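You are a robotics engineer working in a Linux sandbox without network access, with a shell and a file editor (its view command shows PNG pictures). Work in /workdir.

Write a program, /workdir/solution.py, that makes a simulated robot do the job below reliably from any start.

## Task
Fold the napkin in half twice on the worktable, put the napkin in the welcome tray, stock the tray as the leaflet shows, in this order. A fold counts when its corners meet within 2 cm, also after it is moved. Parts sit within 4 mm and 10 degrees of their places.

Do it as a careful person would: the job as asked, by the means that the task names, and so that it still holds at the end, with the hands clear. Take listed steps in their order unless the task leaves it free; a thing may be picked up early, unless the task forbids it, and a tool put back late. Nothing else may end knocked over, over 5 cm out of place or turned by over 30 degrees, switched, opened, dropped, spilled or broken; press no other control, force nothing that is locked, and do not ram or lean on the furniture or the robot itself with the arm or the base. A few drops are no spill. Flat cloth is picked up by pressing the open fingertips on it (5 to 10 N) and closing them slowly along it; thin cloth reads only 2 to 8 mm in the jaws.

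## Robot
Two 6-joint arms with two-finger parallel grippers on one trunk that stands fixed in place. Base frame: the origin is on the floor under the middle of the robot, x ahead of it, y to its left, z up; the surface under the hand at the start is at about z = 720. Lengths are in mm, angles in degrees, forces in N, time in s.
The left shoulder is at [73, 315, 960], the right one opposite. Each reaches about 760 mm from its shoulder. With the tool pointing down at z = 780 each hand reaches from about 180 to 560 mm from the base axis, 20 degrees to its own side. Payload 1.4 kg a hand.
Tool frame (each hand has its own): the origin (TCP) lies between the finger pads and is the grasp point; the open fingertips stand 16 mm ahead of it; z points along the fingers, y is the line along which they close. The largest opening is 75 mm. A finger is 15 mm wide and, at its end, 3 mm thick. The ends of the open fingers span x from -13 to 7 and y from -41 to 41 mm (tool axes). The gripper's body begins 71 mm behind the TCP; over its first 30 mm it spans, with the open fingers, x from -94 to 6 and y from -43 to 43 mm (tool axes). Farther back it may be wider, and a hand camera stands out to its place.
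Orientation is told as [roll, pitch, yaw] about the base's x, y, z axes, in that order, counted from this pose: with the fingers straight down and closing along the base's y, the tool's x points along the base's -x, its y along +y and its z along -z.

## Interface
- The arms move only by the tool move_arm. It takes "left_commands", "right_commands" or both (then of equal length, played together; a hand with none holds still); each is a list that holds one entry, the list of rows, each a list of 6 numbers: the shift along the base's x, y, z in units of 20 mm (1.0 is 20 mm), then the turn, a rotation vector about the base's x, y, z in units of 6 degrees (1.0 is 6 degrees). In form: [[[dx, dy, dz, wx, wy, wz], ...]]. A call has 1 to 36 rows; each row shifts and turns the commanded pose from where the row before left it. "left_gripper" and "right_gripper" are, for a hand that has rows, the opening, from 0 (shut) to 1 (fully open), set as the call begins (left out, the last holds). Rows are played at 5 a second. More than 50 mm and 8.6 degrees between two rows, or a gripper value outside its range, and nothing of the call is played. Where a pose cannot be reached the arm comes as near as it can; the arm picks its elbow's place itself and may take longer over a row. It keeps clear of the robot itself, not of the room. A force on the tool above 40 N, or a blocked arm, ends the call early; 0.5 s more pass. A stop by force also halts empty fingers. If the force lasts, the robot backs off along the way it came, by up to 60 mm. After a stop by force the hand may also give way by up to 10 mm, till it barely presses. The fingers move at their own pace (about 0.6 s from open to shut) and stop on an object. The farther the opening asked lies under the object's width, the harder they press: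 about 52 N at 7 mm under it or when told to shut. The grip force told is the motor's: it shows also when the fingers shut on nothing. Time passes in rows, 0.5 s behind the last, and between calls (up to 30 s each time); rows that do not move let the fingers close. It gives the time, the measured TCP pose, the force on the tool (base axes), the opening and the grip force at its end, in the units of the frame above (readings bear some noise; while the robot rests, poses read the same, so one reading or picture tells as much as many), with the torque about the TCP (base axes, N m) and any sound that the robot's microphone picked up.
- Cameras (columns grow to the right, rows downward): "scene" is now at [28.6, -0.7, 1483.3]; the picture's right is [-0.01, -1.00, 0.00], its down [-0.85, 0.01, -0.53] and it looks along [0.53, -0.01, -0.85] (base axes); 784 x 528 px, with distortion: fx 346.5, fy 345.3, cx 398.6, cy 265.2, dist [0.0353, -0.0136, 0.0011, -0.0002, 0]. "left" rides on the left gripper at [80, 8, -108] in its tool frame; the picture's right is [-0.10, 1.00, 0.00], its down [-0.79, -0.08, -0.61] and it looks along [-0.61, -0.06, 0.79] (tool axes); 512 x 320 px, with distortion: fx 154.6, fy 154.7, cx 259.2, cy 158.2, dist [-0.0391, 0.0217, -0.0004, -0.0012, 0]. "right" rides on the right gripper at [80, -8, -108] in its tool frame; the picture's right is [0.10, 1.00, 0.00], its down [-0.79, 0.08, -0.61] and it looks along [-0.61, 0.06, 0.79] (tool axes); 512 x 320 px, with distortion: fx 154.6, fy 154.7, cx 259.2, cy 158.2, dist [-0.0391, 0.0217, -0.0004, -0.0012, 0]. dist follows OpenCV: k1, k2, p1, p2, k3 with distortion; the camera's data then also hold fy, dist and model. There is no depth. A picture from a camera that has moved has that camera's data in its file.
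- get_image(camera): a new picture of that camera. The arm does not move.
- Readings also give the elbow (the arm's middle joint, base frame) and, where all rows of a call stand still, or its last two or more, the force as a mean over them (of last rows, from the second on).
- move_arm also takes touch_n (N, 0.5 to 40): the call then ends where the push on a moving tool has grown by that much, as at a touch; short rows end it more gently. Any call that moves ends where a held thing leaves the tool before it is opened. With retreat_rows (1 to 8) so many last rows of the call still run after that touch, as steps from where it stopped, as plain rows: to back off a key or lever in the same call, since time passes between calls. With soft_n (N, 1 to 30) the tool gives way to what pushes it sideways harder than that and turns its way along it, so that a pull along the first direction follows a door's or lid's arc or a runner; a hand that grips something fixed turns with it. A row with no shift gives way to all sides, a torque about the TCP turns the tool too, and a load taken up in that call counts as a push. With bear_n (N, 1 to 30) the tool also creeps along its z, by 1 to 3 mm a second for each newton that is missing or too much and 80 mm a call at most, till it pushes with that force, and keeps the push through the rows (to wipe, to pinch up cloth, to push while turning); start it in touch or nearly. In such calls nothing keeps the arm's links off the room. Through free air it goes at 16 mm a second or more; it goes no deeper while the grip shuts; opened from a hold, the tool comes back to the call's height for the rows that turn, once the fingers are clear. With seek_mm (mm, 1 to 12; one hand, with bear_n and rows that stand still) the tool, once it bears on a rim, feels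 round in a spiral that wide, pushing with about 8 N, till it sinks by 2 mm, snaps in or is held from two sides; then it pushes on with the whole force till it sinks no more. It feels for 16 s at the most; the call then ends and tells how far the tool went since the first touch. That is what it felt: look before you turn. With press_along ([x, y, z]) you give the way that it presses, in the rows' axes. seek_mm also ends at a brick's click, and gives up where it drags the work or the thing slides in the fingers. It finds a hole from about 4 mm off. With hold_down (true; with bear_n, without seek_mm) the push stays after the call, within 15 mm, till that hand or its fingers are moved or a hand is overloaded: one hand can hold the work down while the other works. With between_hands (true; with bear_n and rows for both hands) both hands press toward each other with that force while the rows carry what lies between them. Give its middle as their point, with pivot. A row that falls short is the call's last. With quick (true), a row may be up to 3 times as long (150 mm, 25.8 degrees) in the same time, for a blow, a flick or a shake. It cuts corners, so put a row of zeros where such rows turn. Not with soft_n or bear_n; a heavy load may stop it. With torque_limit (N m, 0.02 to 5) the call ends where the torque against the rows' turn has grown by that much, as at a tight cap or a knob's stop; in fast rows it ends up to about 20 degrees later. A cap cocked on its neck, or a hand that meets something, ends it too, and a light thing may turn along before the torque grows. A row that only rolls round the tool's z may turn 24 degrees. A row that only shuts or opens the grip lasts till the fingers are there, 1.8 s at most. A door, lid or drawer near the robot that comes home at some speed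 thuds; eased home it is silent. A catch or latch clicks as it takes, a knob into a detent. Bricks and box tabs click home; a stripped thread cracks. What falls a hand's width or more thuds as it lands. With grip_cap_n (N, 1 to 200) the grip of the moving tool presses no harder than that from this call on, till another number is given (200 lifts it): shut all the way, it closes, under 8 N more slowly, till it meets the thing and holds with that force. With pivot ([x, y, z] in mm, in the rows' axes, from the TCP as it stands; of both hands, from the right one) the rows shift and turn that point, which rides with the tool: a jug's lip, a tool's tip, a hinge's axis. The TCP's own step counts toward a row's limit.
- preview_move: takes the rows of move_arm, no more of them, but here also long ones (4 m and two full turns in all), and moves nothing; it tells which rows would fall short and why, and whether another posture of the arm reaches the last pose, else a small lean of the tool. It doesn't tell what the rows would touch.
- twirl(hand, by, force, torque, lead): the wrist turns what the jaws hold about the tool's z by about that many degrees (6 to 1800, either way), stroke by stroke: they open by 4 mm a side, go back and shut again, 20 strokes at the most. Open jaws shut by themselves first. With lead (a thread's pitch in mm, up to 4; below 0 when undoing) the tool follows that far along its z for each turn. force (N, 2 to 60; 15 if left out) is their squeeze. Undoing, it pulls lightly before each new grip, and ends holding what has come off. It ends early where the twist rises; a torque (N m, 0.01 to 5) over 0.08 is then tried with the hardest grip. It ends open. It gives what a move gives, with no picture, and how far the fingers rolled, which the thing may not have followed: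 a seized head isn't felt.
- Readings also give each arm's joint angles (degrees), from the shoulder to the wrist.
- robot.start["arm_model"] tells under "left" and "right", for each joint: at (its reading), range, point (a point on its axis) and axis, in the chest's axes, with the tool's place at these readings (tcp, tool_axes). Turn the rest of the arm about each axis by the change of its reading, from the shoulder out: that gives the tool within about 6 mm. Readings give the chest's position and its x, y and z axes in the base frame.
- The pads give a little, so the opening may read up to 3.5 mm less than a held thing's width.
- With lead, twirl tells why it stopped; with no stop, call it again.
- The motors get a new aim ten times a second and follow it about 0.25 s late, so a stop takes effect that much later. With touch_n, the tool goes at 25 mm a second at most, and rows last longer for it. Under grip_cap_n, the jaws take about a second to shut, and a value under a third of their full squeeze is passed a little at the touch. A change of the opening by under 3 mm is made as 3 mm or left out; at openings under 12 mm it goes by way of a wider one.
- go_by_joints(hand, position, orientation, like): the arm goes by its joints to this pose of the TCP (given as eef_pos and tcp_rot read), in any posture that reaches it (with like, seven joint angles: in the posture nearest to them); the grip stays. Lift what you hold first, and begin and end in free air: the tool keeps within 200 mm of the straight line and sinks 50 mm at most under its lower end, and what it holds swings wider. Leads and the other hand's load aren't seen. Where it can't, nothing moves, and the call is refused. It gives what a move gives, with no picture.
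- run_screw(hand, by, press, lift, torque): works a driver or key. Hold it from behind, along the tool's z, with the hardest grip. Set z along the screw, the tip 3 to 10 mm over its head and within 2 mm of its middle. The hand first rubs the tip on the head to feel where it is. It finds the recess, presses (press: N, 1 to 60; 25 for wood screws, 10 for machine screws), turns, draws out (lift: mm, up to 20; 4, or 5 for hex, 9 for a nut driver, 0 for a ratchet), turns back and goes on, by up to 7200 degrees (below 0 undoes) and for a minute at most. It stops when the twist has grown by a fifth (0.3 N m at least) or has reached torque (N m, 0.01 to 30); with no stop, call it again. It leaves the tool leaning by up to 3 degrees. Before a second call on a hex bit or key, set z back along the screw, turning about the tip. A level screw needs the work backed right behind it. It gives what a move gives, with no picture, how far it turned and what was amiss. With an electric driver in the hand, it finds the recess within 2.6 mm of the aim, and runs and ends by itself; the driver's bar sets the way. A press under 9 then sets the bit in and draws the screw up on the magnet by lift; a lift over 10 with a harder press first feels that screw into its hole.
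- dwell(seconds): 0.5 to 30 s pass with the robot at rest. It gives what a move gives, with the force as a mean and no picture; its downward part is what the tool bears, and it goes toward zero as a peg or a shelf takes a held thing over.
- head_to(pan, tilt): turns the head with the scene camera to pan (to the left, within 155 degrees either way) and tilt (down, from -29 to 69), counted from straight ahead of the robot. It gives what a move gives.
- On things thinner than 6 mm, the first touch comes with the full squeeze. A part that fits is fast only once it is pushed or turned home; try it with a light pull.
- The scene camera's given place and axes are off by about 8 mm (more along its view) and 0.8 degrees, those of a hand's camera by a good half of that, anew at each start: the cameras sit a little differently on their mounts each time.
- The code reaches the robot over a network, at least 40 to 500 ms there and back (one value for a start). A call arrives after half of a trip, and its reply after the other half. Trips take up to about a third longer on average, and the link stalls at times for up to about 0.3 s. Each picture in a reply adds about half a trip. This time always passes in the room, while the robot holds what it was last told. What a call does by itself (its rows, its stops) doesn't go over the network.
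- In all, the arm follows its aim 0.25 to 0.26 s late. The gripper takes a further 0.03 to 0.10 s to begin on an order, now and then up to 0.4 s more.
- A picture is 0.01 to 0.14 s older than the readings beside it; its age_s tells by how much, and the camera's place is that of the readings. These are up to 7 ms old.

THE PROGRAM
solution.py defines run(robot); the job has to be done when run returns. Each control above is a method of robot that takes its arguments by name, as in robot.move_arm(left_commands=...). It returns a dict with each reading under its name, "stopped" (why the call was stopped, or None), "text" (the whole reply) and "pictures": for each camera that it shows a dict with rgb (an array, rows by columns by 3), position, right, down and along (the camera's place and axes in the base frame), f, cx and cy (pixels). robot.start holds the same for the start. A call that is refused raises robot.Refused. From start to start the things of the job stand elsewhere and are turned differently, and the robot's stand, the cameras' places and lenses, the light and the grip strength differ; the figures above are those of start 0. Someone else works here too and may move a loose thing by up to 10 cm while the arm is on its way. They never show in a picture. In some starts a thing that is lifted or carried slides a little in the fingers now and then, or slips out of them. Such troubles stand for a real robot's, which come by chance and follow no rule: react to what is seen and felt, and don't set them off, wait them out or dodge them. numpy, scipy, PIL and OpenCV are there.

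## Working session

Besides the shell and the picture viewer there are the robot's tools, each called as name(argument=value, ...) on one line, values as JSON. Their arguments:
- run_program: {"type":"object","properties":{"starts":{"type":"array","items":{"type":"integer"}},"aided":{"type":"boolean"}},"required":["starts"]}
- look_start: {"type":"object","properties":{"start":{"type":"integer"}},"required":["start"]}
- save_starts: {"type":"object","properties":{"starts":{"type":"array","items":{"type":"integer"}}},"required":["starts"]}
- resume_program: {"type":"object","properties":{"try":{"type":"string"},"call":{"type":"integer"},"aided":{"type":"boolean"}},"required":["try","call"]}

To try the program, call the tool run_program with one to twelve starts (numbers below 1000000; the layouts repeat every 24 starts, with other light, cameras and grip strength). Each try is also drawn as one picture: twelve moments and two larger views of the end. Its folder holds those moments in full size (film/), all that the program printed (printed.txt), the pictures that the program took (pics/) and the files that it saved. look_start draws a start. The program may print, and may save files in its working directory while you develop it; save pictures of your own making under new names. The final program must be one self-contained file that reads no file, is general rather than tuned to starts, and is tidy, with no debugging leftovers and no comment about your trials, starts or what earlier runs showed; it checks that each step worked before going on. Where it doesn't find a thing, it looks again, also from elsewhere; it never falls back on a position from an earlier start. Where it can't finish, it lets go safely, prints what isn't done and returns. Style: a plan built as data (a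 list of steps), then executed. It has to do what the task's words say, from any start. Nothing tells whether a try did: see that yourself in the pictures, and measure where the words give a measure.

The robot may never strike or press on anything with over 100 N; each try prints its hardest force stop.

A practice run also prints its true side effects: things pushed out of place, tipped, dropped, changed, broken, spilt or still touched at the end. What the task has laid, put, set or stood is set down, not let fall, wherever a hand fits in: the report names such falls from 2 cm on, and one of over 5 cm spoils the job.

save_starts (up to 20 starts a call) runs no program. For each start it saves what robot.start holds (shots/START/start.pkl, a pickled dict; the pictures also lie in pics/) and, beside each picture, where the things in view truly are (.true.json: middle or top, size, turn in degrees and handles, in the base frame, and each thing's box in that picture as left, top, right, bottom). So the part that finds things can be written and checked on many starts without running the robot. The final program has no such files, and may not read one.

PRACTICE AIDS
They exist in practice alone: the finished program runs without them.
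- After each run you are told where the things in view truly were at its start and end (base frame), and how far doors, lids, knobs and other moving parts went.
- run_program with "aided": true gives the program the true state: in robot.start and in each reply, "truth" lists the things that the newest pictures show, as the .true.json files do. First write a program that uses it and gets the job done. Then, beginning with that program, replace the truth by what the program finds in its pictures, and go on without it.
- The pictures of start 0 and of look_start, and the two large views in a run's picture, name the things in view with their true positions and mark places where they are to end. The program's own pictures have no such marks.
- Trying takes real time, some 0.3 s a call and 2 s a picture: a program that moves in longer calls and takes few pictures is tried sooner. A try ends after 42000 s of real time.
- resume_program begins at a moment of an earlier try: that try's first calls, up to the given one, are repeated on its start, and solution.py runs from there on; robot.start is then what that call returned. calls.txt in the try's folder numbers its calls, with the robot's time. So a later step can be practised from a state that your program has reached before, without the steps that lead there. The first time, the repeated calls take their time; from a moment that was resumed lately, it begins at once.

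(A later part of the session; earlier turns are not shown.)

```bash
cd /workdir; wc -l dev/src/*.py dev/*.py | tail -70 | awk '{printf "%s:%s ", $2, $1}'
```

```text
(no output)
```

```bash
cd /workdir/dev; cat src/a_geometry.py src/b_table.py | head -c 29000
```

```text
"""Folds the napkin twice, lays it in the welcome tray and stocks the tray as the leaflet shows.

Lengths are in mm. A pose is a pair (position, rotation matrix). The head camera, levelled on the
table's edges, gives a map of the table top. Hand pictures are matched to that map, which tells
where the soft arms truly are; all work is done in the frame of that map.
"""
import cmath
import copy
import itertools
import math
from dataclasses import dataclass, field, replace

import cv2
import numpy as np
from scipy import ndimage
from scipy.optimize import least_squares, minimize
from scipy.spatial.transform import Rotation

# ---------------------------------------------------------------- geometry

X, Y, Z = np.eye(3)
DOWN = np.diag([-1.0, 1.0, -1.0])
JOINTS = [0, 1, 3, 4, 5, 6]


class Trouble(Exception):
    """A step did not work out."""


def first(candidates, complaint):
    """The first candidate that is not None."""
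    for candidate in candidates:
        if candidate is not None:
            return candidate
    raise Trouble(complaint)


def norm(v):
    return math.sqrt(np.vdot(v, v))


def clamp(value, low=-1.0, high=1.0):
    return min(max(value, low), high)


def unit(v):
    v = np.asarray(v, float)
    return v / max(norm(v), 1e-9)


def flat(v):
    return np.array([v[0], v[1], 0.0])


def at_height(p, z):
    return np.array([p[0], p[1], z], float)


def heading(degrees):
    return np.array([np.cos(np.radians(degrees)), np.sin(np.radians(degrees)), 0.0])


def bearing(v):
    return float(np.degrees(np.arctan2(v[1], v[0])))


def wrap(degrees, period=360.0):
    return (degrees + period / 2) % period - period / 2


def turn(vector):
    return cv2.Rodrigues(np.asarray(vector, float))[0]


def turn_of(R):
    return Rotation.from_matrix(R).as_rotvec()


def angle_between(R, S):
    return float(np.degrees(np.arccos(np.clip((np.trace(R.T @ S) - 1) / 2, -1, 1))))


def tool(yaw, lean=0.0, roll=0.0):
    """Fingers down, the camera behind them as seen along `yaw`, the tips leaning ahead by `lean`."""
    return turn(math.radians(yaw) * Z) @ turn(-math.radians(lean) * Y) @ turn(math.radians(roll) * X) @ DOWN


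def blend(a, b, t):
    return a[0] + t * (b[0] - a[0]), turn(t * turn_of(b[1] @ a[1].T)) @ a[1]


def shifted(pose, by):
    return pose[0] + by, pose[1]


class Chain:
    """An arm's kinematics: a swing, three joints in an upright plane, a bend and a roll."""

    def __init__(self, model, chest):
        P = np.array(model['point'], float)[JOINTS] + chest
        A = np.array([unit(a) for a in np.array(model['axis'], float)[JOINTS]])
        p = np.array(model['tcp'], float) + chest
        R = Rotation.from_matrix(np.array(model['tool_axes']).T).as_matrix()
        for i, a in enumerate(np.radians(model['at'])[JOINTS]):
            back = turn(-a * A[i])
            P[i + 1:] = P[i] + (P[i + 1:] - P[i]) @ back.T
            A[i + 1:] = A[i + 1:] @ back.T
            p, R = P[i] + back @ (p - P[i]), back @ R
        P[1:, 1] = P[0, 1]
        P[5, 2] = P[4, 2]
        self.P, self.A, self.p, self.R = P, np.round(A), p, R
        self.links = [complex(b[2] - a[2], b[0] - a[0]) for a, b in ((P[1], P[2]), (P[2], P[3]), (P[3], P[5]))]
        self.low, self.high = np.radians(np.array(model['range'])[JOINTS]).T
        self.base = flat(P[0])

    def frames(self, q):
        """The tool's pose, and a point and the axis of each joint."""
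        R, t = np.eye(3), np.zeros(3)
        P, A = np.zeros((6, 3)), np.zeros((6, 3))
        for i in range(6):
            P[i], A[i] = R @ self.P[i] + t, R @ self.A[i]
            R = R @ turn(q[i] * self.A[i])
            t = P[i] - R @ self.P[i]
        return R @ self.p + t, R @ self.R, P, A

    def pose(self, q):
        return self.frames(q)[:2]

    def solve(self, pose, margin=2.0):
        """Joint angles for a pose, `margin` degrees inside their ranges (the elbow thrice that); None if there are none."""
        R = pose[1] @ self.R.T
        wrist = pose[0] + R @ (self.P[5] - self.p)
        swing = math.atan2(wrist[1] - self.base[1], wrist[0] - self.base[0])
        M = turn(-swing * Z) @ R
        s = self.A[4][0]
        pitch, bend, roll = math.atan2(s * M[0, 1], s * M[2, 1]), math.acos(clamp(M[1, 1])), math.atan2(s * M[1, 0], -s * M[1, 2])
        upper, fore, hand = self.links
        aim = complex(wrist[2] - self.P[1][2], math.hypot(*(wrist - self.base)[:2]) + self.base[0] - self.P[1][0])
        aim -= hand * cmath.exp(1j * pitch)
        cosine = (abs(aim) ** 2 - abs(upper) ** 2 - abs(fore) ** 2) / (2 * abs(upper * fore))
        elbow = math.acos(clamp(cosine)) - cmath.phase(fore / upper)
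        shoulder = cmath.phase(aim / (upper + fore * cmath.exp(1j * elbow)))
        q = np.array([swing * self.A[0][2], shoulder, elbow, math.remainder(pitch - shoulder - elbow, math.tau), bend, roll])
        room = math.radians(margin)
        inside = (q >= self.low + room).all() and (q <= self.high - room).all() and elbow >= self.low[2] + 3 * room
        return q if inside and abs(cosine) < 1 else None


class View:
    """A picture with its camera."""

    def __init__(self, picture):
        self.rgb = picture['rgb']
        self.p = np.array(picture['position'], float)
        axes = np.array([picture['right'], picture['down'], picture['along']], float)
        self.R = Rotation.from_matrix(axes.T).as_matrix()
        self.K = np.array([[picture['f'], 0, picture['cx']], [0, picture['fy'], picture['cy']], [0, 0, 1.0]])
        self.dist = np.array(picture['dist'], float)

    def placed(self, p, R):
        view = copy.copy(self)
        view.p, view.R = p, R
        return view

    def moved(self, shift, spin=np.zeros(3)):
        return self.placed(self.p + shift, turn(spin) @ self.R)

    def project(self, points):
        c = (np.asarray(points, float) - self.p) @ self.R
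        z = np.maximum(c[..., 2], 1e-3)
        x, y = np.clip(c[..., 0] / z, -3, 3), np.clip(c[..., 1] / z, -3, 3)
        k1, k2, p1, p2 = self.dist[:4]
        r2 = np.minimum(x * x + y * y, 4.0)
        g = 1 + k1 * r2 + k2 * r2 * r2
        u = x * g + 2 * p1 * x * y + p2 * (r2 + 2 * x * x)
        v = y * g + p1 * (r2 + 2 * y * y) + 2 * p2 * x * y
        return np.stack([u * self.K[0, 0] + self.K[0, 2], v * self.K[1, 1] + self.K[1, 2]], -1)

    def rays(self, uv):
        uv = np.asarray(uv, float)
        n = cv2.undistortPointsIter(uv.reshape(-1, 1, 2), self.K, self.dist, None, None, (3, 20, 1e-6)).reshape(-1, 2)
        return (np.c_[n, np.ones(len(n))] @ self.R.T).reshape(uv.shape[:-1] + (3,))

    def on_plane(self, uv, z):
        d = self.rays(uv)
        return self.p + d * ((z - self.p[2]) / d[..., 2:])

    def shows(self, uv, pad=2):
        h, w = self.rgb.shape[:2]
        return (uv[..., 0] > pad) & (uv[..., 0] < w - 1 - pad) & (uv[..., 1] > pad) & (uv[..., 1] < h - 1 - pad)


def sample(image, uv):
    grid = uv.astype(np.float32) if uv.ndim == 3 else uv.astype(np.float32).reshape(1, -1, 2)
    out = cv2.remap(image, grid[..., 0], grid[..., 1], cv2.INTER_LINEAR, borderMode=cv2.BORDER_REPLICATE)
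    return out.reshape(uv.shape[:-1] + image.shape[2:])


def blur(image, sigma):
    return cv2.GaussianBlur(np.asarray(image, np.float32), (0, 0), sigma)


def logs(rgb):
    return np.log(rgb.astype(np.float32) + 8)


def disc(radius):
    return cv2.getStructuringElement(cv2.MORPH_ELLIPSE, (2 * radius + 1, 2 * radius + 1))


def grow(mask, radius):
    return cv2.dilate(mask.astype(np.uint8), disc(radius)) > 0


def shrink(mask, radius):
    return cv2.erode(mask.astype(np.uint8), disc(radius)) > 0
# ---------------------------------------------------------------- the table as a map

TABLE_Z = 720.0
TABLE_SIZE = np.array([800.0, 1230.0])
TABLE_THICK = 25.0
CELL = 2.0


def find_edge(view, middle, out, half, search):
    """Pixels on the straight edge near `middle` at which wood ends towards `out`."""
    along = np.cross(out, Z)
    s, t = np.arange(-search, search + 1.0), np.linspace(-half, half, 90)
    columns = np.arange(len(t))
    uv = view.project(middle + s[:, None, None] * out + t[None, :, None] * along)
    light = blur(logs(view.rgb)[..., :2].mean(-1), 0.6)
    drop = -np.gradient(blur(sample(light, uv), 0.8), axis=0) * view.shows(uv)
    yellow = blur(sample(view.rgb[..., 1].astype(np.float32) - view.rgb[..., 2], uv), 2)
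    merit = np.clip(drop, 0, 0.06) * np.clip(np.roll(yellow, 12, axis=0) / 45, 0, 1) ** 2
    lines = np.concatenate([np.clip(np.arange(len(s))[:, None] + np.round(slope * t).astype(int), 0, len(s) - 1)
                            for slope in np.linspace(-0.06, 0.06, 49)])
    rows = np.clip(lines[merit[lines, columns].sum(1).argmax()] + np.arange(-4, 5)[:, None], 0, len(s) - 1)
    w = np.maximum(drop[rows, columns], 0) ** 3
    good = w.max(0) > 0.012 ** 3
    if good.sum() < 5:
        raise Trouble('an edge of the table is not seen')
    at = (w * s[rows]).sum(0)[good] / w.sum(0)[good]
    return view.project(middle + at[:, None] * out + t[good, None] * along)


def level_on_table(view):
    """The head's view, corrected so that the table has its true shape, and the table's middle."""
    deep, wide = TABLE_SIZE
    under = TABLE_Z - TABLE_THICK
    near = find_edge(view, np.array([280, 0, under]), -X, 480, 120)
    x = np.median(view.on_plane(near, under)[:, 0])
    right = find_edge(view, np.array([x + deep / 2, -wide / 2 - 20, TABLE_Z]), -Y, deep / 2 - 20, 220)
    y = np.median(view.on_plane(right, TABLE_Z)[:, 1])
    left = find_edge(view, np.array([x + deep / 2, y + wide, TABLE_Z]), Y, deep / 2 - 20, 50)
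    far = find_edge(view, np.array([x + deep, y + 220, TABLE_Z]), X, 180, 50)
    edges = [(near, under, 0, -deep / 2, 1.0), (right, TABLE_Z, 1, -wide / 2, 1.0),
             (left, TABLE_Z, 1, wide / 2, 1.0), (far, TABLE_Z, 0, deep / 2, 3.0)]

    def gaps(a):
        v = view.moved(a[:3], np.radians(a[3:6]))
        spin = turn(np.radians(a[8]) * Z)
        return [(((v.on_plane(uv, z) - flat(a[6:8])) @ spin)[:, k] - at) / spread for uv, z, k, at, spread in edges]

    a = np.r_[np.zeros(6), x + deep / 2, y + wide / 2, 0]
    for loss in ('soft_l1', 'cauchy'):
        a = least_squares(lambda a: np.concatenate(gaps(a) + [a[:3] / 8, a[3:6] / 0.7, a[8:] / 0.3]),
                          a, loss=loss, f_scale=1.5).x
    if min((np.abs(g) < 1.5).sum() for g in gaps(a)[:3]) < 45 or abs(a[2]) > 45 or norm(a[3:6]) > 3.5:
        raise Trouble("the table's edges do not fit together")
    return view.moved(a[:3], np.radians(a[3:6])), a[6:8]


def bare_wood(rgb, seen):
    """Where a picture from above shows wood, knots included."""
    L = logs(rgb)
    red, yellow, light = blur(L[..., 0] - L[..., 1], 0.8), blur(L[..., 1] - L[..., 2], 0.8), L[..., 1]
    warm = seen & (yellow > 0.2) & (red > -0.05) & (light > 4.0)
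    if warm.sum() < 50:
        return warm
    red0, yellow0 = np.median(red[warm]), np.median(yellow[warm])
    wood = seen & (np.abs(red - red0) < 0.16) & (np.abs(yellow - yellow0) < 0.2) & (light > 3.8)
    _, labels, stats, _ = cv2.connectedComponentsWithStats((~wood).astype(np.uint8))
    for i in np.flatnonzero(stats[:, 4] < 330):
        left, top, w, h = stats[i, :4]
        box = np.s_[top:top + h, left:left + w]
        spot = labels[box] == i
        r = red[box][spot]
        if i and r.mean() > red0 and r.max() < red0 + 0.6 and yellow[box][spot].min() > 0.1 and seen[box][spot].all():
            wood[box] |= spot
    return shrink(wood, 2)


def grain(light, mask, fine, coarse):
    """The wood's pattern, free of shadows and exposure."""
    m = mask.astype(np.float32)

    def mean(a, sigma):
        return blur(a * m, sigma) / (blur(m, sigma) + 1e-4)

    band = (mean(light, fine) - mean(light, coarse)) * m
    return band / np.sqrt(mean(band * band, 3 * coarse) + 0.012 ** 2)


def brightness(rgb):
    return logs(rgb)[..., 1:].mean(-1)


class TableMap:
    """The table top from straight above."""

    def __init__(self, middle):
        self.low, self.high = middle - TABLE_SIZE / 2, middle + TABLE_SIZE / 2
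        x, y = np.meshgrid(*[np.arange(a, b - 1e-6, CELL) for a, b in zip(self.low, self.high)], indexing='ij')
        self.points = np.stack([x, y, np.full(x.shape, TABLE_Z)], -1)
        self.light = np.zeros(x.shape, np.float32)
        self.known = np.zeros(x.shape, bool)

    def add(self, view, covered):
        """Takes in the bare wood of a head picture where the map has none yet."""
        uv = view.project(self.points)
        rgb = sample(view.rgb.astype(np.float32), uv)
        bare = bare_wood(rgb, view.shows(uv)) & ~covered
        bare[:3] = bare[-3:] = bare[:, :3] = bare[:, -3:] = False
        light, both = brightness(rgb), bare & self.known
        light += blur((self.light - light) * both, 12) / (blur(both, 12) + 1e-4)
        self.light = np.where(self.known, self.light, light)
        self.known |= bare

    def locate(self, view, covered, search):
        """A hand's view moved to where it fits the map, how well it fits and the spread of its pose."""
        reach = min(2.3 * (view.p[2] - TABLE_Z), 420)
        (i, j), n = ((view.p[:2] - self.low) / CELL).astype(int), int(reach / CELL)
        box = np.s_[max(i - n, 0):max(i + n, 0), max(j - n, 0):max(j + n, 0)]
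        P, light = self.points[box], self.light[box]
        if min(light.shape) < 20:
            return view, 0.0, None
        usable = self.known[box] & ~covered[box] & (np.linalg.norm(P[..., :2] - view.p[:2], axis=-1) < reach)
        rgb = view.rgb.astype(np.float32)
        coloured = shrink(np.ptp(cv2.blur(rgb, (3, 3)), axis=-1) > 22, 2).astype(np.float32)

        def from_above(v, image, k=1):
            uv = v.project(P[::k, ::k])
            return sample(image, uv), v.shows(uv) & ((P[::k, ::k] - v.p) @ v.R[:, 2] > 20) & (sample(coloured, uv) > 0.9)

        if search:
            pad, soft, tries = 8, blur(brightness(rgb), 0.8), []
            target = np.pad(grain(cv2.blur(light, (2, 2))[::2, ::2], usable[::2, ::2], 0.8, 4), pad)
            back = -134 * view.R[:, 2]
            for spin in np.radians(list(itertools.product(np.arange(-6, 7, 2), repeat=3))):
                v = view.moved(turn(spin) @ back - back, spin)
                pattern = np.clip(grain(*from_above(v, soft, 2), 0.8, 4), -2, 2)
                _, top, _, at = cv2.minMaxLoc(cv2.matchTemplate(target, pattern, cv2.TM_CCORR))
                tries.append((top, v.moved((flat(at[::-1]) - flat([pad, pad])) * 2 * CELL)))
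            view = max(tries, key=lambda t: t[0])[1]
        for fine, coarse, rounds in ((2.5, 10, 5), (1.2, 5, 8)):
            image, seen = from_above(view, rgb)
            wood = bare_wood(image, seen) & usable
            use = shrink(wood, 1)
            if use.sum() < 400:
                return view, 0.0, None
            a = grain(light, wood, fine, coarse)
            for _ in range(rounds):
                b = grain(brightness(from_above(view, rgb)[0]), wood, fine, coarse)
                gx, gy = (g[use] for g in np.gradient((a + b) / 2, CELL))
                d = (P - view.p)[use]
                n = np.c_[gx, gy, -(gx * d[:, 0] + gy * d[:, 1]) / d[:, 2]]
                J, e = np.c_[n, np.cross(d, n)], (b - a)[use]
                w = 1 / (1 + (blur((b - a) ** 2, 4)[use] / 0.4) ** 2) / (1 + e * e)
                H = (J * w[:, None]).T @ J + np.diag([0.3, 0.3, 0.3, 3e3, 3e3, 3e3])
                step = np.linalg.solve(H, J.T @ (w * e))
                view = view.moved(step[:3], step[3:])
                if norm(step[:3]) < 0.1:
                    break
        fit = (a * b)[use].mean() / np.sqrt((a * a)[use].mean() * (b * b)[use].mean())
        return view, float(fit), 20 * np.linalg.inv(H)
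```

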